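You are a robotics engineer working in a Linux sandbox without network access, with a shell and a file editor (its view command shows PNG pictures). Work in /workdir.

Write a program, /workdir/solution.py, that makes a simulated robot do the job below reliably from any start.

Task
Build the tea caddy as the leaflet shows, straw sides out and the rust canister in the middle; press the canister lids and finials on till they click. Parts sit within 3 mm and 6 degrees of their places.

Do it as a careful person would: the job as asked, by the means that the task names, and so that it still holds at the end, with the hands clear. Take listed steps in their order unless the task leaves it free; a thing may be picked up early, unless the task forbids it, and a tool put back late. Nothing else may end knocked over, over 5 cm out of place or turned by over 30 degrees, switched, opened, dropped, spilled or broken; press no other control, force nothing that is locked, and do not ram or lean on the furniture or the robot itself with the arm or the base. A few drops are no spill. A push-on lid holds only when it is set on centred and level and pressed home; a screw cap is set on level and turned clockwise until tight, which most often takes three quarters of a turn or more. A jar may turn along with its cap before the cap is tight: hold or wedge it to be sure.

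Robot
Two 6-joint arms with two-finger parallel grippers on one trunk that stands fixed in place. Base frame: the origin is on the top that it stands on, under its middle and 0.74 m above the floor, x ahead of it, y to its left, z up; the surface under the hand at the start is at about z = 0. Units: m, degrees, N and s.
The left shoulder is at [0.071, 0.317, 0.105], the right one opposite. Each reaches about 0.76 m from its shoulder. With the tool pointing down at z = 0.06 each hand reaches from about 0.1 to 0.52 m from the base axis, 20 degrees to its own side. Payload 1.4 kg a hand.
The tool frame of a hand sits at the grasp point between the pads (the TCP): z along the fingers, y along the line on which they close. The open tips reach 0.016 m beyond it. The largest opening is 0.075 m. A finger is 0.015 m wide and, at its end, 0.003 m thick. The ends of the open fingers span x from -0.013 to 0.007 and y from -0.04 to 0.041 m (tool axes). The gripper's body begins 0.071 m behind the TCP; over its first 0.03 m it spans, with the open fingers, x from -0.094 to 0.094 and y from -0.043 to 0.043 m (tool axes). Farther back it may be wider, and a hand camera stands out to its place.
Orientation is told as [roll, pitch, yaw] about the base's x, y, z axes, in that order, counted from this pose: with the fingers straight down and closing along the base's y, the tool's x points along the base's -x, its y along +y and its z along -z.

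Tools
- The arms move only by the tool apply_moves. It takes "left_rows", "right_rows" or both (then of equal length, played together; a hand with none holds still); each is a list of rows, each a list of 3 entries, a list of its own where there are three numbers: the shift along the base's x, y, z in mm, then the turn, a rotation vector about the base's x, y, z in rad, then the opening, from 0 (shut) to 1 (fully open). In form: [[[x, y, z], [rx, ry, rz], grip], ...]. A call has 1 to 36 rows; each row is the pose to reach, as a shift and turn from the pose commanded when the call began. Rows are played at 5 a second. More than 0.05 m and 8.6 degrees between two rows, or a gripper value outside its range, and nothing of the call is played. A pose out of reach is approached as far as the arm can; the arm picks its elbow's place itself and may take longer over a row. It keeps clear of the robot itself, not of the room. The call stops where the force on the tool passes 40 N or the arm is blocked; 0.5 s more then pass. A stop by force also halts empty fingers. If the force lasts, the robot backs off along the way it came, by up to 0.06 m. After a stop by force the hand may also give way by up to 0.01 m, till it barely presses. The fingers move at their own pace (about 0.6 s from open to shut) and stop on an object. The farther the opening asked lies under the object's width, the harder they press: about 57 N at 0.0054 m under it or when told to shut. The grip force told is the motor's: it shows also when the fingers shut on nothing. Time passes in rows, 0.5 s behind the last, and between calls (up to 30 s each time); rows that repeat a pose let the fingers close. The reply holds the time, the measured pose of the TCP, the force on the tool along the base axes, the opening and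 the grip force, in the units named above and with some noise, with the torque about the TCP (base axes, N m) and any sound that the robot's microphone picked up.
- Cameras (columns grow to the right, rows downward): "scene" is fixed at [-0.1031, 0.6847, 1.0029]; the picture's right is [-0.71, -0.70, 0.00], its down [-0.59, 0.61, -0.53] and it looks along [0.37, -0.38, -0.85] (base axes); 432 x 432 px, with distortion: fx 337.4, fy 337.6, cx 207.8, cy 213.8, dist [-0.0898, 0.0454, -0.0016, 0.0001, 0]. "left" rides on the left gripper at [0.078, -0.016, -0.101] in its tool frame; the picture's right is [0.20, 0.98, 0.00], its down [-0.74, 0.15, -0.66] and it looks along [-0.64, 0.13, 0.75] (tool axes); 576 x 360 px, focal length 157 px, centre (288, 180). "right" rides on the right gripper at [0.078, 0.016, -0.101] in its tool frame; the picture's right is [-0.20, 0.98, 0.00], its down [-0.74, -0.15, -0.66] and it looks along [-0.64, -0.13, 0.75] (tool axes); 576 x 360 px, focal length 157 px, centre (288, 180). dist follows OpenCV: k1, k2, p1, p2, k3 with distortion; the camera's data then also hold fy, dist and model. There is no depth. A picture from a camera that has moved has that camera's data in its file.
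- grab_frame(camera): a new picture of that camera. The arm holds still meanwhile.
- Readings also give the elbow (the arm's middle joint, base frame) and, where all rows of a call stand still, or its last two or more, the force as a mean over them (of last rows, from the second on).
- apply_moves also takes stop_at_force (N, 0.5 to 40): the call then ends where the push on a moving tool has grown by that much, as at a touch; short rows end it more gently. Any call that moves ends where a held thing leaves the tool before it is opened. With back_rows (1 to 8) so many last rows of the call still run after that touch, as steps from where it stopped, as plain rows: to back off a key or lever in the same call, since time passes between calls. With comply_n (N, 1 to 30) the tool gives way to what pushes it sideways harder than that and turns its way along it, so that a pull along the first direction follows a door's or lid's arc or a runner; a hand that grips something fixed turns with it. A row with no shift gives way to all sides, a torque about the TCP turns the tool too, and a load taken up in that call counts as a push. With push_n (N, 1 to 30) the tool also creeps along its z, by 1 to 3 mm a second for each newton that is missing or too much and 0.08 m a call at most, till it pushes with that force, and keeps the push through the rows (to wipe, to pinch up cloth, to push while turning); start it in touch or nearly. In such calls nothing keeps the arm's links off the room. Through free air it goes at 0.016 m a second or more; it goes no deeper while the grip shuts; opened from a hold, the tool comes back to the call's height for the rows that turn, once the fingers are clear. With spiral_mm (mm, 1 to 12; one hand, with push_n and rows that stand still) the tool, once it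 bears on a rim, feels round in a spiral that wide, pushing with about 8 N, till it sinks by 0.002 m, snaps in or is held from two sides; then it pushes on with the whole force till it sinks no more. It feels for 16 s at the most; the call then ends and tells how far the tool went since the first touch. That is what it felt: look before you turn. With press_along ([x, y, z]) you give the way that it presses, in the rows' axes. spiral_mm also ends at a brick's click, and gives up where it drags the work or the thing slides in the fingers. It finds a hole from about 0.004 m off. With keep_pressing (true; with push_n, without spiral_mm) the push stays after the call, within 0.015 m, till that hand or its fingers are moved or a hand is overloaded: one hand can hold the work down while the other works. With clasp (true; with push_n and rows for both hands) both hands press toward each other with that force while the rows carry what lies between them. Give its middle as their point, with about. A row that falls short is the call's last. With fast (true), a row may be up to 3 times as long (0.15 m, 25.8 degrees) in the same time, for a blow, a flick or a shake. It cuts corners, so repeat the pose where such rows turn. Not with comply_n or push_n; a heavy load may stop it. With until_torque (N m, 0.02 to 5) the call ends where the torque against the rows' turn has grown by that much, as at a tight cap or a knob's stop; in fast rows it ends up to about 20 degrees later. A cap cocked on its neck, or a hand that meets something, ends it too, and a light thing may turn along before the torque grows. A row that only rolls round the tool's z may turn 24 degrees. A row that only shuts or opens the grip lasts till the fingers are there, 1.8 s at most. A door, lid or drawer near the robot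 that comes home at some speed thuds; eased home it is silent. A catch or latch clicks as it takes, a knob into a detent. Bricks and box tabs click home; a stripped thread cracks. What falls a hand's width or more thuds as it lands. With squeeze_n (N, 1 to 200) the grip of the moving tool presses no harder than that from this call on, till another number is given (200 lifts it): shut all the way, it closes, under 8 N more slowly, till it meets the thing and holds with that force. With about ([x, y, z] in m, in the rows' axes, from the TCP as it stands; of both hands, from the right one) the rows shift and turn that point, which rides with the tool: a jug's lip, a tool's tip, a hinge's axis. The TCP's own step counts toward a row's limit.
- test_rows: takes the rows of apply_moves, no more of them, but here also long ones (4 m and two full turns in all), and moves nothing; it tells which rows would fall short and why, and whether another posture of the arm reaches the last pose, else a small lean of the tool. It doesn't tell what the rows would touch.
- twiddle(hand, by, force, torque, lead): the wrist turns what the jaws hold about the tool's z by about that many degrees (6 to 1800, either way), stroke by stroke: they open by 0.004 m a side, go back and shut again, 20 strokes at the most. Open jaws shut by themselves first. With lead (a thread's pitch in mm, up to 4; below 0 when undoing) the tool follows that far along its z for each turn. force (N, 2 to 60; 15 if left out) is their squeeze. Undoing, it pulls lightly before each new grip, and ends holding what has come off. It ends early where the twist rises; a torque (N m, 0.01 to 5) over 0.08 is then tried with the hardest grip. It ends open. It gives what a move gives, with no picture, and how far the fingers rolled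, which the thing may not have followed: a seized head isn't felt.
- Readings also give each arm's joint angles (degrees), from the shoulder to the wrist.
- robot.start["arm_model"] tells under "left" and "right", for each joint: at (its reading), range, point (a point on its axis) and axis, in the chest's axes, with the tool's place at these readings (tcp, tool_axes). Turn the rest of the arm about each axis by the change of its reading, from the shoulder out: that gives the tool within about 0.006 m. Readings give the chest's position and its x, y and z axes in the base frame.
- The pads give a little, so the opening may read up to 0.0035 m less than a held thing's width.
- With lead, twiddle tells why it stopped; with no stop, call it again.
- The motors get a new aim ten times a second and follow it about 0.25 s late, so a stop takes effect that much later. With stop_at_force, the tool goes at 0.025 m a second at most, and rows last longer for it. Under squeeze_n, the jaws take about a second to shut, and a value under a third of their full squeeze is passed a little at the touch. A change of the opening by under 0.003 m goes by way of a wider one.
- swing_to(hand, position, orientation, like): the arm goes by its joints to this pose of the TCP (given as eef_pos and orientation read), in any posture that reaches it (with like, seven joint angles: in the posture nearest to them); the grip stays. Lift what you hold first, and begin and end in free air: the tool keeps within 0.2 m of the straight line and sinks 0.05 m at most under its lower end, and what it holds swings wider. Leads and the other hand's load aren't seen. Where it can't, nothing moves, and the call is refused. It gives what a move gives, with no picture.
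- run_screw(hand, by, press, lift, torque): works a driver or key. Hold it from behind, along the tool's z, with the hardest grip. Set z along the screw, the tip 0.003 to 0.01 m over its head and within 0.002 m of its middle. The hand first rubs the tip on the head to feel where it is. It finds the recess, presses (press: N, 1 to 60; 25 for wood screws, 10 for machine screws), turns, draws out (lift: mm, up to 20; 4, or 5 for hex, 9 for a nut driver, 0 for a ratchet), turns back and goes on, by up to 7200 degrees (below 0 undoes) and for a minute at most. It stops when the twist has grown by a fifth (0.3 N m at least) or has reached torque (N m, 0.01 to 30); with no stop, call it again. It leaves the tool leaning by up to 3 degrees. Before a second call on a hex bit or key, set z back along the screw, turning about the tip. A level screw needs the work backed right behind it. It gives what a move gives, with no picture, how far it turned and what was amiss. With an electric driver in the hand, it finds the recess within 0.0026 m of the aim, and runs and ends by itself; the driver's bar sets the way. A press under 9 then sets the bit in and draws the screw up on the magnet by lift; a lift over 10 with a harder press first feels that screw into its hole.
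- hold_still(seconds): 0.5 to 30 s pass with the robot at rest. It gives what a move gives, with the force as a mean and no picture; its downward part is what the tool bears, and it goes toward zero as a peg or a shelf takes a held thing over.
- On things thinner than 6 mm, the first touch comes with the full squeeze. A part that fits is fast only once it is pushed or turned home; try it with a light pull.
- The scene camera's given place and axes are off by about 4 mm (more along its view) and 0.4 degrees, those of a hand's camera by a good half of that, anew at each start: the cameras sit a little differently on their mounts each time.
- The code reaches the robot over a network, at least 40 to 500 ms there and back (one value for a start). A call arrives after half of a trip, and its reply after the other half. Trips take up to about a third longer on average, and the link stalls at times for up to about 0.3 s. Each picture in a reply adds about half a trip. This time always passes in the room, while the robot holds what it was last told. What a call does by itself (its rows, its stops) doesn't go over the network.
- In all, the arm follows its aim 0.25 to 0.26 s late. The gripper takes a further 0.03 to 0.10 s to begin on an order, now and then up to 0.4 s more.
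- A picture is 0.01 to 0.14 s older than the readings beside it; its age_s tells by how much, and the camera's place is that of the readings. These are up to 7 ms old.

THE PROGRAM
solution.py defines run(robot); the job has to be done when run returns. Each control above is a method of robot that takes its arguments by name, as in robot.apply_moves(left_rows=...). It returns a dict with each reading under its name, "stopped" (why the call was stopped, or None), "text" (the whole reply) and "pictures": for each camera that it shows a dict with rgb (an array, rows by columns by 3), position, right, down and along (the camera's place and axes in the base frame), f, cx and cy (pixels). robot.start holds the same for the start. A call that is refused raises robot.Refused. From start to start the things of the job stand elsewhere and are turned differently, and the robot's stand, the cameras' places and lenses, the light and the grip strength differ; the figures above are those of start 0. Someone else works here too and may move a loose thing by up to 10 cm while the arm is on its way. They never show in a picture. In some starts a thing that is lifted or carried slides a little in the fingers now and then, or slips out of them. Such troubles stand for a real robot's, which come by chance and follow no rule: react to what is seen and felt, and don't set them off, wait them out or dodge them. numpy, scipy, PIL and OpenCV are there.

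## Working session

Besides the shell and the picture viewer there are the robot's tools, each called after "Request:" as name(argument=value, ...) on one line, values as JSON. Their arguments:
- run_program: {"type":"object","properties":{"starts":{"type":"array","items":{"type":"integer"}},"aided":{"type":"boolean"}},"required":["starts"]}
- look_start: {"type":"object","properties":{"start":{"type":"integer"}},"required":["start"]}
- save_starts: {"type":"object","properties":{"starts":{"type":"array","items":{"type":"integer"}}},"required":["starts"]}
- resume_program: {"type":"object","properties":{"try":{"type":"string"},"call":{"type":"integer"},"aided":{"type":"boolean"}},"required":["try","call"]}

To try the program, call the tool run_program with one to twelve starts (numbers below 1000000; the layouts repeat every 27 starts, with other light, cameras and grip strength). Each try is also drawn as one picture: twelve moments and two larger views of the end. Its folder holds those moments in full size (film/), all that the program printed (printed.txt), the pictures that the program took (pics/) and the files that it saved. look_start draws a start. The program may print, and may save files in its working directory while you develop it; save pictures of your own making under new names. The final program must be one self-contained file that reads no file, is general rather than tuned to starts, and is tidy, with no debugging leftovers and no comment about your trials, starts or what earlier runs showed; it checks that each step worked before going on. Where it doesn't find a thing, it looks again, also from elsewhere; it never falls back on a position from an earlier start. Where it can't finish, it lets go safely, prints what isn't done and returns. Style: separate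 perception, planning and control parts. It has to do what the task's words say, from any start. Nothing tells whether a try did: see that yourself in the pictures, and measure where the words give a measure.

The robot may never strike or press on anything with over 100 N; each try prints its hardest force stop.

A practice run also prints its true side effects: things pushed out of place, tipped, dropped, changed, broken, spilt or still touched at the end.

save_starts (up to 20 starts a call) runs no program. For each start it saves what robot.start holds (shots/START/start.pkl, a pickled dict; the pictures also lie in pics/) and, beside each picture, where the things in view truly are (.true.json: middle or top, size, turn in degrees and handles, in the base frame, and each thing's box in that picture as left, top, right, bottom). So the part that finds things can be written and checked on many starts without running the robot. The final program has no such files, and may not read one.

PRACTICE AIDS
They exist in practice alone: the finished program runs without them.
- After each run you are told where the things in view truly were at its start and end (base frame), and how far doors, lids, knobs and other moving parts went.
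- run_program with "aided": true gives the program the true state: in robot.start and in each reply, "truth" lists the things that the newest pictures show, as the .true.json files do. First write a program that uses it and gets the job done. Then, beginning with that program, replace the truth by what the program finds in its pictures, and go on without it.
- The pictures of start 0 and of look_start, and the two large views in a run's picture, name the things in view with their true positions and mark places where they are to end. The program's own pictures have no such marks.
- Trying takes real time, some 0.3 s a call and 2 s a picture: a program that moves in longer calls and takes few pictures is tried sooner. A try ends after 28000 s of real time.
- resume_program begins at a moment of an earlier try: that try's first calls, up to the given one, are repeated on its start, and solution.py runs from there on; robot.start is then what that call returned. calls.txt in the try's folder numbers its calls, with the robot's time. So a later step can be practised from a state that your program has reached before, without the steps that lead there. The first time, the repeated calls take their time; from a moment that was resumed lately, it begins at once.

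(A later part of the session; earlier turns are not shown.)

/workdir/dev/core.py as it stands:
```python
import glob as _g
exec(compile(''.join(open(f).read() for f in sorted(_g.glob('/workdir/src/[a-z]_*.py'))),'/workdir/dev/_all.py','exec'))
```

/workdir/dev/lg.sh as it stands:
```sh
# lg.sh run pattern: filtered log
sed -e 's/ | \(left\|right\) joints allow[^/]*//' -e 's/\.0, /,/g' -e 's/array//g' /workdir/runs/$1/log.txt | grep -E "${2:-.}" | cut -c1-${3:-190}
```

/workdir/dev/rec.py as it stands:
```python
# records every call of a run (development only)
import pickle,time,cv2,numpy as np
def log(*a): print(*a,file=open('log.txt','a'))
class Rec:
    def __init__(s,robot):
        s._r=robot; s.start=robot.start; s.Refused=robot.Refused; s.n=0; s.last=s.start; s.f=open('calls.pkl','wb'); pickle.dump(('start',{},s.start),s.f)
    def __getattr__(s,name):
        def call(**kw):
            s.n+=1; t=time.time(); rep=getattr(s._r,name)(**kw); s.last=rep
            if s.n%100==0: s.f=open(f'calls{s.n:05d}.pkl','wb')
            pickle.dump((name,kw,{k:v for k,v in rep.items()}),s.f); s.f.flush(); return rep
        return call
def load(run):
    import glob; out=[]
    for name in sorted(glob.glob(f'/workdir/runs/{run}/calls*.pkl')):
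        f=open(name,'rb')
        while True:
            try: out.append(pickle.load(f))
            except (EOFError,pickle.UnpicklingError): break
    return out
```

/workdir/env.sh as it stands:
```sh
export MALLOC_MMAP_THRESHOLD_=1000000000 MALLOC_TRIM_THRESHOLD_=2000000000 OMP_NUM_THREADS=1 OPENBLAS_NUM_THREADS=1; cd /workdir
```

```bash
cd /workdir; . ./env.sh; bash dev/lg.sh 023_start38 . 165 | awk '/finial.,.*lean 30/{f=1} f{print} /TROUBLE/{if(f)exit}' | grep -v -E "entry2|press" | head -30; bash dev/lg.sh 023_start38 . 175 | awk '/^875 TROUBLE/{f=1} f{print} /sunburst/{if(f)exit}' | grep -v -E "entry2|press|down" | head -60
```

```text
move ('left', 'finial', ([567, -5, -0.0]), 'to', ([263,343, 88.0]), '', 'cost 7.1 lean 30')
719 above     err [0.0 0.0 0.0 0.0 0.0 0.0] F [ 3 -3  2] w 28.5 seen True 1.00/1.00/0/n30
721 take      err [-1.4 -0.2  0.5 -0.3 -0.2 -0.3] F [ 3 -4  1] w 28.5 seen True 0.89/0.89/1/n37
723 take0     err [-2.0  0.1  4.2 -0.3 -0.2  0.2] F [-7  3 -2] w 28.5 seen True 0.64/0.81/3/n42
725 gripped   err [ 1.3 -0.7  5.0 -0.1 -0.3 -0.2] F [-4  3  1] w 13.5
728 lifted    err [0.0 0.0 0.0 0.0 0.0 0.0] F [-9  6 -3] w 13.4 seen True 0.62/0.70/14/n29 in [ 7.1 -0.0 21.3] sd [0.5 0.6 0.5] pl None
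730 above     err [0.0 0.0 0.0 0.0 0.0 0.0] F [1 0 1] w 13.4 seen True 0.85/0.57/1/n27 Sin [ 6.7 -0.1 20.8] sd [0.6 0.2 0.3] pl True
733 entry     err [-0.2  0.6  0.9  0.0  0.1  0.2] F [-1  1 -2] w 13.4 seen True 0.71/0.52/0/n28 in [ 6.7 -0.2 20.8] sd [0.6 0.2 0.3] pl True
735 down 8.3  err [-0.4  0.3 -0.6  0.2 -0.6 -0.1] F [-2  0  6] w 13.4
737 stuck     err [ 0.0  0.7 -0.3  0.3 -0.7 -0.1] F [ 2 -2  4] w 13.4 seen True 0.72/0.48/0/n25 in [ 6.7 -0.2 20.8] sd [0.5 0.2 0.3] pl True
740 entry     err [-0.6  0.9 -0.9  0.2  0.6  0.2] F [ 1  0 -1] w 13.4 seen True 0.70/0.43/0/n27 in [ 6.7 -0.2 20.8] sd [0.6 0.2 0.3] pl True
743 down 8.3  err [-0.7  0.2 -0.7  0.0 -0.5 -0.0] F [-1  0  5] w 13.4
745 stuck     err [-0.2  0.4 -0.1  0.2 -0.5 -0.1] F [0 0 3] w 13.4 seen True 0.68/0.40/0/n25 in [ 6.8 -0.2 20.8] sd [0.6 0.2 0.3] pl True
748 entry     err [ 0.6  1.5 -1.3  0.0  0.3  0.0] F [-3 -1 -4] w 13.4 seen True 0.57/0.24/0/n23 in [ 6.8 -0.2 20.7] sd [0.5 0.2 0.3] pl True
750 down 8.3  err [ 0.1  0.0 -0.3  0.2 -0.5  0.0] F [0 0 4] w 13.4
752 stuck     err [ 0.3  0.2  0.0  0.3 -0.2 -0.0] F [0 1 2] w 13.4 seen True 0.50/0.35/0/n22 in [ 6.8 -0.2 20.7] sd [0.5 0.2 0.3] pl True
755 entry     err [ 0.8  1.4  1.3 -0.0 -0.1  0.0] F [1 2 0] w 13.4 seen True 0.68/0.44/0/n28 in [ 6.8 -0.2 20.7] sd [0.6 0.2 0.3] pl True
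757 down 8.3  err [ 0.5  0.0 -0.4 -0.0 -0.4 -0.1] F [-1  1  6] w 13.4
759 stuck     err [ 0.7  0.2  0.0  0.3 -0.3  0.1] F [0 0 3] w 13.4 seen True 0.72/0.46/0/n25 in [ 6.9 -0.2 20.7] sd [0.5 0.2 0.3] pl True miss finial
762 entry     err [ 0.1  0.7 -1.1  0.1  0.4  0.0] F [-1 -2 -3] w 13.4 seen True 0.57/0.31/0/n23 in [ 6.9 -0.2 20.7] sd [0.5 0.2 0.3] pl True
763 down 8.3  err [-0.6 -0.4 -0.5  0.3 -0.3  0.1] F [-2 -1  5] w 13.4
765 stuck     err [-0.2  0.1 -0.0  0.4 -0.3  0.1] F [0 1 3] w 13.4 seen True 0.55/0.37/0/n22 in [ 6.9 -0.2 20.7] sd [0.5 0.2 0.3] pl True
768 entry     err [-0.3  0.6  0.7  0.1  0.1 -0.0] F [1 0 1] w 13.4 seen True 0.70/0.43/0/n27 in [ 6.9 -0.2 20.7] sd [0.5 0.2 0.3] pl True
770 down 8.3  err [ 0.0 -0.4 -0.5  0.3 -0.6  0.1] F [-1  0  4] w 13.4
772 stuck     err [ 0.3 -0.3  0.0  0.4 -0.5 -0.0] F [0 1 3] w 13.4 seen True 0.62/0.43/0/n26 in [ 6.9 -0.2 20.7] sd [0.5 0.2 0.3] pl True
775 above     err [0.0 0.0 0.0 0.0 0.0 0.0] F [1 1 1] w 13.4 seen True 0.79/0.54/0/n28 in [ 6.9 -0.2 20.7] sd [0.5 0.3 0.3] pl True
778 entry     err [-1.0 -0.5 -0.3 -0.1  0.1  0.2] F [0 0 1] w 13.4 seen True 0.75/0.38/0/n28 in [ 6.9 -0.2 20.7] sd [0.5 0.3 0.3] pl True
780 down 8.3  err [-0.1  0.7 -0.3  0.3 -0.8  0.2] F [-1  0  5] w 13.4
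782 stuck     err [ 0.2  0.8  0.3  0.3 -1.0  0.3] F [0 0 4] w 13.4 seen True 0.72/0.53/0/n25 in [ 6.9 -0.2 20.7] sd [0.5 0.2 0.2] pl True
785 entry     err [-0.3  0.4 -0.8 -0.2 -0.1  0.0] F [-2 -1  0] w 13.4 seen True 0.79/0.54/0/n28 Sin [ 6.8 -0.2 20.6] sd [0.5 0.4 0.3] pl True
875 TROUBLE the finial does not go in
878 above     err [0.0 0.0 0.0 0.0 0.0 0.0] F [0 0 0] w 12.7 seen True 0.88/0.83/0/n26 Sin [ 6.7 -0.5 21.7] sd [0.9 0.8 0.6] pl None
883 seated    err [ 0.7 -2.2  1.4 -0.6 -0.1  0.1] F [-1  1  2] w 12.7 seen True 0.85/0.70/0/n26 in [ 6.7 -0.5 21.8] sd [0.9 0.8 0.5] pl None
884 opened    err [0.0 0.0 0.0 0.0 0.0 0.0] F [-1  2 -1] w 21.5
886 left      err [0.0 0.0 0.0 0.0 0.0 0.0] F [-1  1 -4] w 21.5 seen True 0.95/0.99/1/n39
886 off seat [ 0.5 -2.8  1.9 -0.4 -0.2  0.1]
== checkpoint 886 t=1385 cpu=219 real=1996
move ('left', 'finial', ([160, 37,  0.0]), 'to', ([264,344, 88.0]), '', 'cost 2.7 lean 5')
889 above     err [0.0 0.0 0.0 0.0 0.0 0.0] F [-1  0 -1] w 28.2 seen True 1.00/1.00/1/n21 miss finial
891 take      err [ 0.6 -1.0  0.4 -0.2 -0.0  0.2] F [0 0 0] w 28.2 seen True 1.00/0.99/0/n27
893 take0     err [ 0.9 -0.7  2.6 -0.1 -0.0  0.3] F [1 0 1] w 28.2 seen True 0.97/0.66/1/n34
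895 gripped   err [ 0.3 -0.8 -0.3  0.0 -0.1 -0.0] F [1 0 1] w 13.7
898 lifted    err [0.0 0.0 0.0 0.0 0.0 0.0] F [ 0  0 -2] w 13.7 seen True 0.95/0.77/0/n22 Sin [ 1.4  0.0 17.0] sd [0.7 0.7 0.7] pl None
900 above     err [0.0 0.0 0.0 0.0 0.0 0.0] F [-1  0  0] w 13.7 seen True 0.90/0.60/0/n21 Sin [ 1.5  0.0 17.1] sd [0.5 0.2 0.6] pl True
903 entry     err [ 0.2  0.3 -0.7 -0.1  0.2  0.1] F [-2  2 -2] w 13.7 seen True 0.80/0.55/0/n20 in [ 1.5 -0.0 17.1] sd [0.5 0.2 0.6] pl True
906 stuck     err [ 0.9  0.3 -0.1  0.1 -0.2  0.1] F [-2  0  3] w 13.7 seen True 0.84/0.55/0/n19 in [ 1.5 -0.0 17.1] sd [0.5 0.2 0.5] pl True
909 entry     err [ 0.5  0.1 -0.6  0.2  0.1  0.2] F [1 1 2] w 13.7 seen True 0.77/0.38/0/n13 in [ 1.6 -0.0 17.1] sd [0.5 0.3 0.5] pl True
912 stuck     err [ 1.0  0.3 -0.1  0.3 -0.3  0.1] F [-2  0  2] w 13.7 seen True 0.69/0.37/0/n13 in [ 1.6 -0.0 17.1] sd [0.5 0.2 0.5] pl True
915 entry     err [-0.4  0.0 -0.6  0.0  0.4  0.4] F [-3  1 -2] w 13.7 seen True 0.79/0.57/0/n19 in [ 1.6 -0.1 17.1] sd [0.5 0.2 0.5] pl True
919 seated    err [-1.5  0.3  0.4  0.2  0.4 -0.3] F [0 0 1] w 13.7 seen True 0.82/0.50/0/n22 in [ 1.6 -0.1 17.1] sd [0.5 0.2 0.5] pl True
920 opened    err [0.0 0.0 0.0 0.0 0.0 0.0] F [ 0  1 -1] w 21.6
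922 left      err [0.0 0.0 0.0 0.0 0.0 0.0] F [-2  0 -2] w 21.6 seen True 0.90/0.83/0/n30
922 off seat [-1.5  0.2  0.5  0.0  0.5 -0.3]
== checkpoint 922 t=1434 cpu=229 real=2090
move ('left', 'finial', ([535,374,  6.0]), 'to', ([225, 50,  7.0]), 'relay', 'cost 16.9 lean 70')
925 above     err [0.0 0.0 0.0 0.0 0.0 0.0] F [-2  0 -1] w 28.5 seen True 0.46/0.74/1/n28
927 take      err [-3.1 -1.2 -2.3 -0.0  0.7  0.0] F [4 0 0] w 28.5 seen True 0.62/0.91/2/n37
932 take0     err [ 0.2 -0.3  3.3  0.0 -0.1 -0.1] F [ 0 -1  0] w 28.5 seen True 0.62/0.71/2/n32
934 gripped   err [-0.5 -0.2 -0.2  0.0  0.2  0.0] F [-2 -1  0] w 13.9
937 lifted    err [0.0 0.0 0.0 0.0 0.0 0.0] F [ 0  0 -2] w 13.9 seen True 0.68/0.49/1/n22 Sin [-6.2 -0.1 14.6] sd [0.8 0.6 0.7] pl None
939 above     err [0.0 0.0 0.0 0.0 0.0 0.0] F [ 1 -1  2] w 13.9 seen True 0.75/0.73/0/n20 Sin [-6.1 -0.2 14.9] sd [0.5 0.5 0.6] pl None miss finial
944 seated    err [-0.4  0.4 -0.5 -0.0 -0.0 -0.1] F [ 0 -1  0] w 13.9 seen True 0.71/0.62/0/n21 in [-6.2 -0.3 14.9] sd [0.6 0.5 0.6] pl None miss post
945 opened    err [0.0 0.0 0.0 0.0 0.0 0.0] F [0 0 0] w 21.7
947 left      err [0.0 0.0 0.0 0.0 0.0 0.0] F [ 0  0 -1] w 21.7 seen True 0.87/0.95/2/n38 miss post
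947 off seat [-0.2  0.6 -0.4  0.0 -0.0  1.7]
== checkpoint 947 t=1472 cpu=237 real=2148
move ('left', 'finial', ([225, 51,  7.0]), 'to', ([363,350, 88.0]), '', 'cost 11.9 lean 45')
950 above     err [0.0 0.0 0.0 0.0 0.0 0.0] F [0 0 0] w 28.6 seen True 0.90/0.99/2/n31
952 take      err [ 2.2  1.0 -0.8  0.0  0.2  0.1] F [0 0 2] w 28.6 seen True 0.54/0.75/2/n24 miss finial
955 shifted? finial False
955 shifted? finial False
955 bare 0.000 best 0.50
955 take0     err [-23.2  25.8   2.2   0.3   0.2  -0.8] F [0 0 1] w 28.6 seen False 0.43/0.57/0/n21 miss finial
958 gripped   err [ 0.7  0.6  0.2 -0.0  0.1  0.2] F [-1  0 -1] w 0.0
959 TROUBLE the finial is not where it was
966 found again finial at [220.5  58.3   0.2] from [247.5  27.2]
== checkpoint 966 t=1509 cpu=246 real=2194
move ('left', 'finial', ([221, 58,  0.0]), 'to', ([363,350, 88.0]), '', 'cost 1.4 lean 5')
969 above     err [0.0 0.0 0.0 0.0 0.0 0.0] F [0 0 0] w 27.9 seen True 1.00/1.00/0/n22 miss short panel
971 take      err [ 1.1 -0.3  0.4  0.3  0.2  0.2] F [0 0 1] w 27.9 seen True 1.00/1.00/1/n25 miss finial
973 take0     err [-0.9  1.2  1.4  0.3  0.0 -0.0] F [0 0 1] w 27.9 seen True 0.92/0.67/0/n36
975 gripped   err [ 0.5 -0.0 -0.4  0.1 -0.2 -0.1] F [0 0 1] w 13.8
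978 lifted    err [0.0 0.0 0.0 0.0 0.0 0.0] F [-1  1 -1] w 13.8 seen True 0.95/0.79/0/n22 in [ 1.2  0.1 17.3] sd [0.4 0.3 0.5] pl True miss finial
980 above     err [0.0 0.0 0.0 0.0 0.0 0.0] F [3 0 0] w 13.8 seen True 0.91/0.67/0/n23 Sin [ 1.2  0.1 17.3] sd [0.4 0.2 0.5] pl False miss plinth,canister lid,golden canister,
983 entry     err [-0.7 -0.4 -0.3 -0.1  0.2  0.0] F [2 0 1] w 13.8 seen True 0.95/0.70/0/n21 in [ 1.3  0.1 17.3] sd [0.4 0.2 0.4] pl True miss canister lid,golden canister,tea
988 seated    err [-1.0 -0.1  0.1  0.0  0.4  0.1] F [ 0  1 -1] w 13.8 seen True 0.96/0.71/0/n23 in [ 1.3  0.0 17.4] sd [0.4 0.2 0.4] pl False miss plinth,canister lid,golden c
989 opened    err [0.0 0.0 0.0 0.0 0.0 0.0] F [-1 -1  0] w 21.8
991 left      err [0.0 0.0 0.0 0.0 0.0 0.0] F [0 1 0] w 21.8 seen True 1.00/0.92/0/n27 miss plinth,canister lid,golden canister,teal canister
991 off seat [-1.0 -0.2  0.1 -0.2  0.5  0.1]
== checkpoint 991 t=1545 cpu=252 real=2257
```

```bash
cd /workdir; . env.sh; wc -l src/*.py dev/tr.py; cat solution.py; ls runs | tail -8
```

```text
   268 src/a_base.py
    83 src/b_shapes.py
    97 src/b_thekinds.py
    71 src/c_kin.py
   196 src/d_see.py
   288 src/e_scene.py
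   162 src/f_find.py
   149 src/g_room.py
   255 src/h_plan.py
   156 src/i_arm.py
   247 src/j_hands.py
   243 src/k_job.py
    95 dev/tr.py
  2310 total
import sys; sys.path.insert(0,'/workdir/dev'); import tr
def run(robot): tr.start(robot)
022_start62
022_start64
022_start65
022_start72
023_start38
023_start39
023_start40
023_start41
```

```bash
cd /workdir; cat src/k_job.py
```

```text
# =============================================================================
# The job
# =============================================================================

VIEWS = [("left", posture) for posture in (
    (-90, -20, 100, 80, 40, 80), (-60, -10, 110, 70, 50, 100), (-40, -10, 90, 80, 40, 100), (-40, -20, 120, 80, 50, 80),
    (20, -20, 100, 80, 100, 50), (50, -30, 100, 70, 100, -100), (-20, 10, 90, 80, 130, -80), (-70, -20, 100, 80, 70, -80))] \
    + [("right", posture) for posture in (
        (20, 0, 90, 80, 40, 20), (-60, 0, 100, 80, 40, 100), (-30, -30, 110, 70, 60, -90), (70, -10, 100, 80, 130, -100))]
ELSEWHERE = np.array([(0.45, 0.0), (0.4, 0.5), (0.4, -0.3), (0.62, 0.25), (0.2, 0.1), (0.2, 0.6)])
LARGE = [LEAFLETS, COLLARS, SUNBURSTS, FULL_RACKS]
SMALL = CANISTERS + [CAPS] * 3 + [POSTS] * 4 + [FINIALS] * 4


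class Job(Builder):
    PATIENCE = 16

    def __init__(self, robot):
        super().__init__(robot)
        self.pictures, self.plinth, self.steps = [], None, None
        self.lost, self.errand, self.whim, self.draws = [], None, 0, np.random.default_rng(0)
        self.trouble = Trouble("the part does not get to its place")

    def refit(self):
        """Fits the arms' errors and all places anew to the pictures of the survey; if an arm goes astray, in another order."""
        pictures, astray = self.pictures, []
        for _ in range(4):
            for hand in astray:
                hand.forget()
                pictures = sorted(pictures, key=lambda picture: picture.hand is hand and self.draws.random())
            self.scene.distrust_hands()
            for thing in self.scene.things:
                self.scene.put(thing, thing.pose, ON_TABLE)
            self.scene.review(pictures)
            astray = [hand for hand in self.scene.hands.values()
                      if sum(picture.agreement for picture in pictures if picture.hand is hand) < 0]
            if not astray:
                break
            trace("astray %s" % [hand.side for hand in astray])

    def missing(self, kinds):
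        kinds = list(kinds)
        for thing in self.scene.things:
            if thing.kind in kinds:
                kinds.remove(thing.kind)
        return kinds

    def find(self, kinds):
        """Looks for those of these kinds that are still missing. Gives the spots that need a closer look."""
        if not self.missing(kinds):
            return []
        search = Search(self.pictures, self.scene.things)
        for kind, pose in search.share_out(self.missing(kinds)):
            self.scene.put(Thing(kind), pose, ON_TABLE)
        self.refit()
        return search.doubtful

    def take_bearings(self):
        guesses = [(*guess, picture) for picture in self.pictures for guess in Search([picture]).guesses(PLINTH, PLINTHS.rests[0], 1)]
        _, pose, first = max(guesses, key=lambda guess: guess[0])
        self.plinth = self.scene.put(Thing(PLINTHS), pose, spreads(12, 0.05, 0.03, 5))
        self.scene.review([first] + self.pictures)
        self.refit()
        self.find([LEAFLETS])
        self.find_walls()

    def find_walls(self):
        """One wall is taken to stand right behind the leaflet's prop; the one beside it is looked for."""
        for thing in self.scene.things:
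            if thing.kind is LEAFLETS:
                walls = [thing.pose @ upright(0.19), wall_beyond(self.pictures, thing.pose @ upright(-0.3, 0.3, 0, np.pi / 2))]
                self.scene.walls = [(pose, WALL) for pose in walls if pose is not None]

    def view_from(self, arm, posture):
        """A list with the picture from this posture, or an empty one if there is no way there."""
        if arm.hand.pose[2, 3] < 0.14:
            arm.rise(0.17)
        try:
            arm.travel(posture, [(np.eye(4), CLUTTER)])
        except Lost:
            raise
        except Trouble as trouble:
            trace("skip view %s" % trouble)
            return []
        return [self.look(arm)]

    def views_of(self, spot, count):
        for arm in self.arms.values():
            arm.rise(0.15)
        arm = min(self.arms.values(), key=lambda arm: size(spot - arm.hand.chain.foot) - 0.15 * bool(arm.load))
        self.make_way(arm)
        postures = viewpoints(arm.room([(np.eye(4), CLUTTER)]), np.r_[spot, 0], count, self.draws)
        return [picture for posture in postures for picture in self.view_from(arm, posture)]

    def survey(self):
        for side, posture in VIEWS:
            self.pictures += self.view_from(self.arms[side], np.array(posture) * DEG)
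            if len(self.pictures) == 4:
                self.take_bearings()
        self.scene.things = [self.plinth]
        self.refit()
        doubtful = self.find(LARGE) + self.find(SMALL)
        for spot in ELSEWHERE:
            if self.missing(LARGE + SMALL):
                trace("looking again for %s" % [kind.name for kind in self.missing(LARGE + SMALL)])
                for place in doubtful[:1] + [spot]:
                    self.pictures += self.views_of(place, 2)
                doubtful = self.find(LARGE) + self.find(SMALL)
        self.find_walls()
        for thing in list(self.scene.things):
            if thing.kind is FULL_RACKS:
                thing.kind, thing.shape = RACKS, RACK
                for kind, pose in SLOTS:
                    self.scene.put(Thing(kind), thing.pose @ pose, IN_RACK, thing)
        self.read_colours()
        self.steps = caddy(self.plinth)
        trace("found %d" % len(self.scene.things))

    def read_colours(self):
        """Tells the canisters apart, and each panel's straw side from its back, by hue alone."""
        share = functools.cache(functools.partial(share_seen, self.pictures, self.scene.things))
        canisters = [thing for thing in self.scene.things if thing.kind in CANISTERS]
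        kinds = max(itertools.permutations(CANISTERS), key=lambda kinds: sum(
            share(thing, thing.shape.hull[0].stuff, kind.shape.hull[0].stuff) for thing, kind in zip(canisters, kinds)))
        for thing, kind in zip(canisters, kinds):
            trace("recoloured" * (thing.kind is not kind))
            thing.kind, thing.shape = kind, kind.shape
        for thing in self.scene.things:
            if thing.kind in PANELS.values() and share(thing, BACK, TEAL) > share(thing, TEAL, TEAL) + 0.04:
                trace("flipped")
                self.scene.put(thing, thing.pose @ upright(yaw=np.pi), IN_RACK, thing.parent)

    def look_for(self, thing):
        """Finds a thing again that is not where it was: near there first, then farther afield."""
        scene, spot, pictures = self.scene, thing.pose[:2, 3], []
        pile = scene.riding_on(thing)
        kind = piled(thing, pile) if len(pile) > 1 else thing.kind
        scene.things = [other for other in scene.things if other not in pile]
        try:
            for place, span, count in [(spot, 0.14, 3), (spot, 0.25, 3)] + [(place, 0.5, 2) for place in ELSEWHERE]:
                pictures += self.views_of(place, count)
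                for _, pose in Search(pictures, scene.things, place - span, place + span).share_out([kind]):
                    scene.things += pile
                    scene.put(thing, pose, ON_TABLE)
                    scene.review(pictures, pile)
                    trace("found again %s at %s from %s" % (kind.name, pose[:3, 3] / MM, spot / MM))
                    return
        finally:
            scene.things += [other for other in pile if other not in scene.things]
        raise Hopeless("the " + kind.name + " is nowhere to be seen")

    def put_aside(self, arm):
        """Frees a hand by setting what it holds on the open table."""
        arm.rise(0.15)
        for pose in itertools.islice(free_places(self.scene, arm.load, [arm.side]), 60):
            seat = Seat(arm.load.kind, pose, [])
            if best_spin(self.scene, arm.load, seat) is not None:
                return self.set_down(arm, seat)
        raise Trouble("no place for the " + arm.load.kind.name)

    def advance(self, seats):
        """Makes one move towards filling these seats."""
        if self.lost:
            self.look_for(self.lost[-1])
            self.lost.pop()
            return
        for arm in self.arms.values():
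            if arm.load:
                seat, self.errand = self.errand, None
                return self.set_down(arm, seat) if seat else self.put_aside(arm)
        trace("checkpoint", self)
        astray = [seat for seat in seats if seat.part]
        used = [seat.part for _, others in self.steps for seat in others]
        things = [thing for thing in self.scene.things if thing not in used and any(thing.kind is seat.kind for seat in seats)]
        things, seats = ([astray[0].part], astray[:1]) if astray else (things, seats)
        move = plan(self.scene, things, seats, self.whim, self.draws)
        trace("move", self, move)
        if move is None:
            raise Trouble("neither hand can bring the part to its place")
        self.take(move)
        self.errand = move.seat
        for seat in astray[:1]:
            seat.part = None

    def build(self):
        for _, seats in self.steps:
            while not all(seat.done for seat in seats):
                self.fill_one([seat for seat in seats if not seat.done])
        trace("checkpoint", self)

    def fill_one(self, seats):
        """Goes on, in spite of troubles, until one more of these seats is filled."""
        self.whim = 0
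        for _ in range(self.PATIENCE):
            errand = self.errand
            try:
                self.advance(seats)
            except Hopeless:
                raise
            except Lost as lost:
                trace("TROUBLE %s" % lost)
                self.lost += [lost.thing] * (lost.thing not in self.lost)
                self.errand, self.trouble = errand, lost
            except Trouble as trouble:
                trace("TROUBLE %s" % trouble)
                self.whim, self.trouble = self.whim + 1, trouble
            if any(seat.done for seat in seats):
                return
        raise self.trouble

    def clear_away(self):
        """Puts down what is held, and takes both hands clear."""
        for arm in sorted(self.arms.values(), key=lambda arm: arm.hand.pose[2, 3]):
            for action in (self.put_aside, self.lower, self.lift_clear, self.park):
                with contextlib.suppress(Trouble):
                    if arm.load or action in (self.lift_clear, self.park):
                        action(arm)

    def lower(self, arm):
        """Sets what a hand holds on whatever is beneath it."""
        while arm.hand.pose[2, 3] > 0.015 and arm.force[2] < 5:
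            arm.slide(raised(arm.hand.pose, -0.005), free=False)
        self.release(arm)

    def lift_clear(self, arm):
        arm.rise(0.17)

    def left_undone(self):
        return [name for name, seats in self.steps if not all(seat.done for seat in seats)] if self.steps else ["everything"]


def run(robot):
    job = Job(robot)
    try:
        job.survey()
        job.build()
    except Trouble as trouble:
        print("Cannot go on:", trouble)
    job.clear_away()
    undone = dict.fromkeys(job.left_undone())
    print("Not done: " + ", ".join(undone) if undone else "The tea caddy is built.")
```

```bash
cd /workdir; cat src/j_hands.py
```

```text
# =============================================================================
# Control: taking parts and setting them down
# =============================================================================

PARKED = np.array([(swing, lift, elbow, 82, 90, 0) for lift, elbow in ((-25, 60), (10, 48)) for swing in (-70, -40, -120, -10)]) * DEG


class Builder:
    """Takes parts, sets them down and presses them home, looking before and after each."""

    def __init__(self, robot):
        self.scene = Scene(robot.start)
        self.arms = {side: Arm(robot, self.scene, side) for side in self.scene.hands}

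    def look(self, arm):
        """Takes a picture and fits the scene to it. A held thing whose pattern has moved may have slid in the fingers."""
        scene, picture = self.scene, arm.look()
        scene.locate(picture)
        slid = arm.load and not arm.load.edge_on and not picture.repeats(arm.snapshot, picture.owners(picture.own, 1) == 0)
        if slid:
            scene.loosen(arm.load, in_grip(0.15, 0, 0.8, 0.8, 0.15), arm.hand.hanging)
        if not arm.load:
            scene.observe(picture, [arm.hand.gripper])
        scene.observe(picture)
        if not slid or arm.load.seen is not False:
            arm.snapshot = picture
        picture.slid = slid
        return picture

    def confirm(self, arm, thing):
        """Looks whether a thing, and what the hand holds, are about where they are thought to be."""
        scene, picture, root = self.scene, self.look(arm), thing.root
        for spread in (in_grip(0.5, 0.1, 4, 4, 0.3), in_grip(3, 0.1, 10, 15, 1)):
            if arm.snapshot is not picture:
                if scene.retry(picture, arm.load, arm.load, spread, arm.hand.hanging):
                    arm.snapshot = picture
                trace("slipped? %s" % arm.load.seen)
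        if root is arm.load:
            return
        pile = scene.riding_on(root)
        for level in (3, 10):
            if scene.missed(root):
                plainest = max((thing for thing in pile if thing.seen is False), key=lambda thing: thing.showing)
                if scene.retry(picture, plainest, root, spreads(level, 0, 0, level / 2)):
                    scene.observe(picture, pile)
                trace("shifted? %s %s" % (root.kind.name, not scene.missed(root)))
        if scene.missed(root) and scene.gone(picture, root):
            raise Lost(root)

    def park(self, arm, extra=()):
        """Draws an arm up and swings it aside, as far as the room allows."""
        for posture in PARKED[np.argsort(-np.minimum(arm.room(extra).clearance(PARKED), 0.028), kind="stable")]:
            with contextlib.suppress(Trouble):
                return size(arm.hand.angles - posture) < 0.2 or arm.travel(posture)

    def make_way(self, arm, *tools):
        """Parks the other arm clear of where this one is, and of where it will be with its tool at or above these poses."""
        postures = [arm.room().lofted(arm.hand.angles_for(tool)[0][0], tool[2, 3] + more) for tool in tools for more in (0, 0.11)]
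        for other in self.arms.values():
            if other is not arm and not other.load:
                self.park(other, [piece for angles in [arm.hand.angles, *postures] for piece in body_of(arm.hand, angles)])

    def take(self, move):
        arm, thing, grip, width = self.arms[move.side], move.thing, move.grip, move.width
        hand, stood = arm.hand, thing.pose

        def tool(height):
            return withdrawn(off_the_table(thing.pose @ grip), height, stood)

        self.make_way(arm, tool(0))
        arm.reach(tool(Options.RISE), 0.125)
        arm.grip(width + 2 * Options.BERTH)
        self.confirm(arm, thing)
        trace("above", self, arm, thing, hand.pose)
        arm.reach(tool(Options.RISE))
        self.confirm(arm, thing)
        trace("take", self, arm, thing, tool(Options.RISE))
        arm.settle(tool(Options.RISE), 2 * MM)
        arm.slide(tool(0.002))
        self.confirm(arm, thing)
        trace("take0", self, arm, thing, tool(0))
        arm.settle(tool(0), 1.1 * MM)
        if size(gap(hand.pose, tool(0))[:3]) > 8 * MM:
            raise Trouble("the " + arm.side + " hand cannot get at the " + thing.kind.name)
        arm.grip(0)
        trace("gripped", self, arm, thing, tool(0))
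        if not max(width - 5 * MM, 0.4 * width) < hand.width < width + 2 * MM:
            arm.grip(width + 2 * Options.BERTH)
            raise Lost(thing.root)
        local = inverse(hand.pose) @ thing.pose
        across = local[:3, :3] @ grip[:3, 1]
        local = nudged(local @ grip, np.r_[0, 0, 0, np.cross(across, (0, 1, 0))])
        local[1, 3] = 0
        self.scene.put(thing, hand.pose @ local @ inverse(grip), in_grip(0.5, 0.2, 0.4, 0.7, 0.4), hand, hand.hanging)
        arm.load, thing.width = thing, width
        arm.slide(raised(hand.pose, 0.006), 0.003, free=False)
        arm.slide(withdrawn(hand.pose, 0.02, stood), 0.006)
        self.look(arm)
        trace("lifted", self, arm, thing, hand.pose)

    def set_down(self, arm, seat):
        """Puts the held thing on a seat, lets go, and notes whether it sits there."""
        fitting = Fitting(self, arm, seat)
        if not (fitting.attempt(6) or fitting.attempt(14)):
            raise Trouble("the " + seat.kind.name + " does not go in")
        thing = seat.part = self.release(arm, seat.base)
        place = seat.pose @ fitting.spin
        miss = gap(place, thing.pose)
        trace("off seat", self, arm, thing, miss)
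        seat.done = seat.clicks or size(miss[:3]) < 3 * MM
        if not seat.on:
            self.scene.put(thing, nudged(place, miss * (1, 1, 0, 0, 0, 1)), ON_TABLE)
        elif seat.done:
            play = spreads(1, 0, 0, 10)
            self.scene.put(thing, nudged(place, np.clip(miss, -play, play)), spreads(0.35, 0.15, 0.25, 1), seat.base)

    def release(self, arm, base=None):
        thing = arm.let_go()
        arm.open_around(thing.width)
        self.scene.put(thing, thing.pose, spreads(0.6, 1, 1, 1.5) if base else spreads(1, 1, 1, 1.5), base)
        trace("opened", self, arm, thing, arm.hand.pose)
        top = (apply(thing.pose, thing.shape.balls[:, :3])[:, 2] + thing.shape.balls[:, 3]).max()
        arm.lift(max(top + 0.022 - arm.hand.pose[2, 3], 0.03))
        picture = self.look(arm)
        if thing.seen is False:
            self.scene.retry(picture, thing, thing, spreads(3, 6, 4, 4))
        trace("left", self, arm, thing, arm.hand.pose)
        return thing


class Fitting:
    """Brings a held part down onto its seat. Where it snags, it is lifted, looked at and tried a little aside."""

    def __init__(self, builder, arm, seat):
        self.builder, self.scene, self.arm, self.seat, self.part, self.spin = builder, builder.scene, arm, seat, arm.load, None

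    def goal(self, height):
        return self.seat.entry if height > 0.03 else self.seat.pose

    def tool(self, height, peck=(0, 0, 0)):
        """The pose of the tool with the part at this height over its seat, shifted and turned by the peck."""
        return raised(self.goal(height) @ upright(*peck[:2], 0, peck[2]) @ self.spin, height) @ inverse(self.part.local)

    @property
    def height(self):
        return self.part.pose[2, 3] - (self.seat.pose @ self.spin)[2, 3]

    def check(self):
        self.builder.confirm(self.arm, self.seat.base or self.part)

    def press(self, force):
        self.arm.press(force, apply(self.part.pose, self.part.shape.centre))
        trace("press %d" % force, self.builder, self.arm, self.part, self.tool(0))

    def approach(self):
        for _ in range(3):
            self.spin = best_spin(self.scene, self.part, self.seat)
            if self.spin is None:
                raise Trouble("the " + self.part.kind.name + " is held so that it cannot be put in")
            meant = self.tool(0)
            self.builder.make_way(self.arm, meant)
            self.arm.reach(self.tool(self.seat.hover), meant[2, 3] - self.seat.pose[2, 3] + (0.11 if self.seat.on else 0.06))
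            self.check()
            trace("above", self.builder, self.arm, self.part, self.arm.hand.pose)
            if size(gap(meant, self.tool(0)) * (1, 1, 1, 0.2, 0.2, 0.2)) < 0.01:
                break
        self.arm.reach(self.tool(self.seat.hover))

    def twist(self):
        """Turns a round part by one step, since it may fit better in another turn."""
        turns = self.part.kind.turns
        costs = Options.to_set(self.scene, self.seat, [self.part], self.part).costs[self.arm.side][:, 0]
        now = abs(turns - self.spin).sum((1, 2)).argmin()
        step = min((now - 1, (now + 1) % len(turns)), key=costs.__getitem__)
        if np.isfinite(costs[step]):
            self.spin = turns[step]

    def attempt(self, tries):
        """Comes from well above and makes at most so many tries at each catch. Tells whether the part went home."""
        self.approach()
        self.arm.clicked, droop = False, self.arm.droop
        for catch in self.seat.catches:
            pecks = [Pecks(self.part.kind.feet) for _ in range(1 + self.part.kind.round)]
            for count, peck in enumerate(itertools.cycle(pecks)):
                if self.enter(catch, peck.best(), count > 0):
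                    break
                self.arm.droop = droop
                if count + 1 == tries:
                    self.arm.lift(self.seat.hover + 0.01 - self.height)
                    return False
                miss = inverse(self.goal(catch)) @ self.part.pose @ inverse(self.spin)
                peck.failed((*miss[:2, 3], yaw_of(miss)))
                if self.part.kind.round:
                    self.twist()
        if not self.seat.on:
            self.arm.slide(self.tool(0.003), 0.005)
            self.arm.slide(self.tool(-0.001), 0.002, free=False)
        self.press(0.5)
        if self.height > 2.5 * MM:  # It has come to rest early, so it has slid down in the fingers.
            trace("slid down %.1f" % (self.height / MM))
            hand = self.arm.hand
            self.scene.put(self.part, raised(self.part.pose, -self.height), in_grip(1, 0.2, 2, 2, 0.4), hand, hand.hanging)
        self.builder.look(self.arm)
        trace("seated", self.builder, self.arm, self.part, self.tool(0))
        return True

    def enter(self, catch, peck, again):
        """One try at passing a catch; after the last catch, at going home."""
        arm, free = self.arm, catch == self.seat.catches[0]
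        if again:
            self.scene.loosen(self.seat.base.root, spreads(0.3, 0, 0, 0.2))
            arm.slide(raised(arm.hand.pose, catch + 0.003 - self.height), 0.003, free=False)
        if again or free:
            arm.slide(self.tool(catch + 0.004, peck), 0.004, free)
            self.check()
            trace("entry", self.builder, arm, self.part, self.tool(catch + 0.004, peck))
        feet = apply(self.part.local @ inverse(self.spin), self.part.kind.feet)
        arm.settle(self.tool(catch + 0.003, peck), 0.8 * MM, feet, 4 if free else 1, free)
        trace("entry2", self.builder, arm, self.part, self.tool(catch + 0.003, peck))
        passed = max(catch - 0.0025, catch / 2)
        arm.slide(self.tool(catch - 0.006, peck), 0.002, free=False)
        trace("down %.1f" % (catch / MM), self.builder, arm, self.part, self.tool(catch))
        if self.height > passed and not arm.clicked:
            self.press(3)
        if self.height > passed and not arm.clicked:
            self.builder.look(arm)
            trace("stuck", self.builder, arm, self.part, self.tool(catch))
            return False
        return catch > self.seat.catches[-1] or self.go_home()

    def go_home(self):
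        arm, seat = self.arm, self.seat
        if self.height > 0.006:
            arm.slide(self.tool(0.003), 0.004, free=False)
            trace("down 3", self.builder, arm, self.part, self.tool(0))
        if self.height > 0.001 and not arm.clicked:
            arm.slide(self.tool(-0.002), 0.002, free=False)
            trace("down -2", self.builder, arm, self.part, self.tool(0))
        for force in (4, 8, 13, 19) if seat.clicks else (3, 6):
            if not arm.clicked and (seat.clicks or self.height > 1.5 * MM):
                self.press(force)
                self.scene.loosen(seat.base.root, spreads(0.3, 0, 0, 0.2))
        if seat.clicks and not arm.clicked:
            self.press(0)
        return arm.clicked if seat.clicks else self.height < max(2.5 * MM, 0.22 * seat.catches[-1])
```

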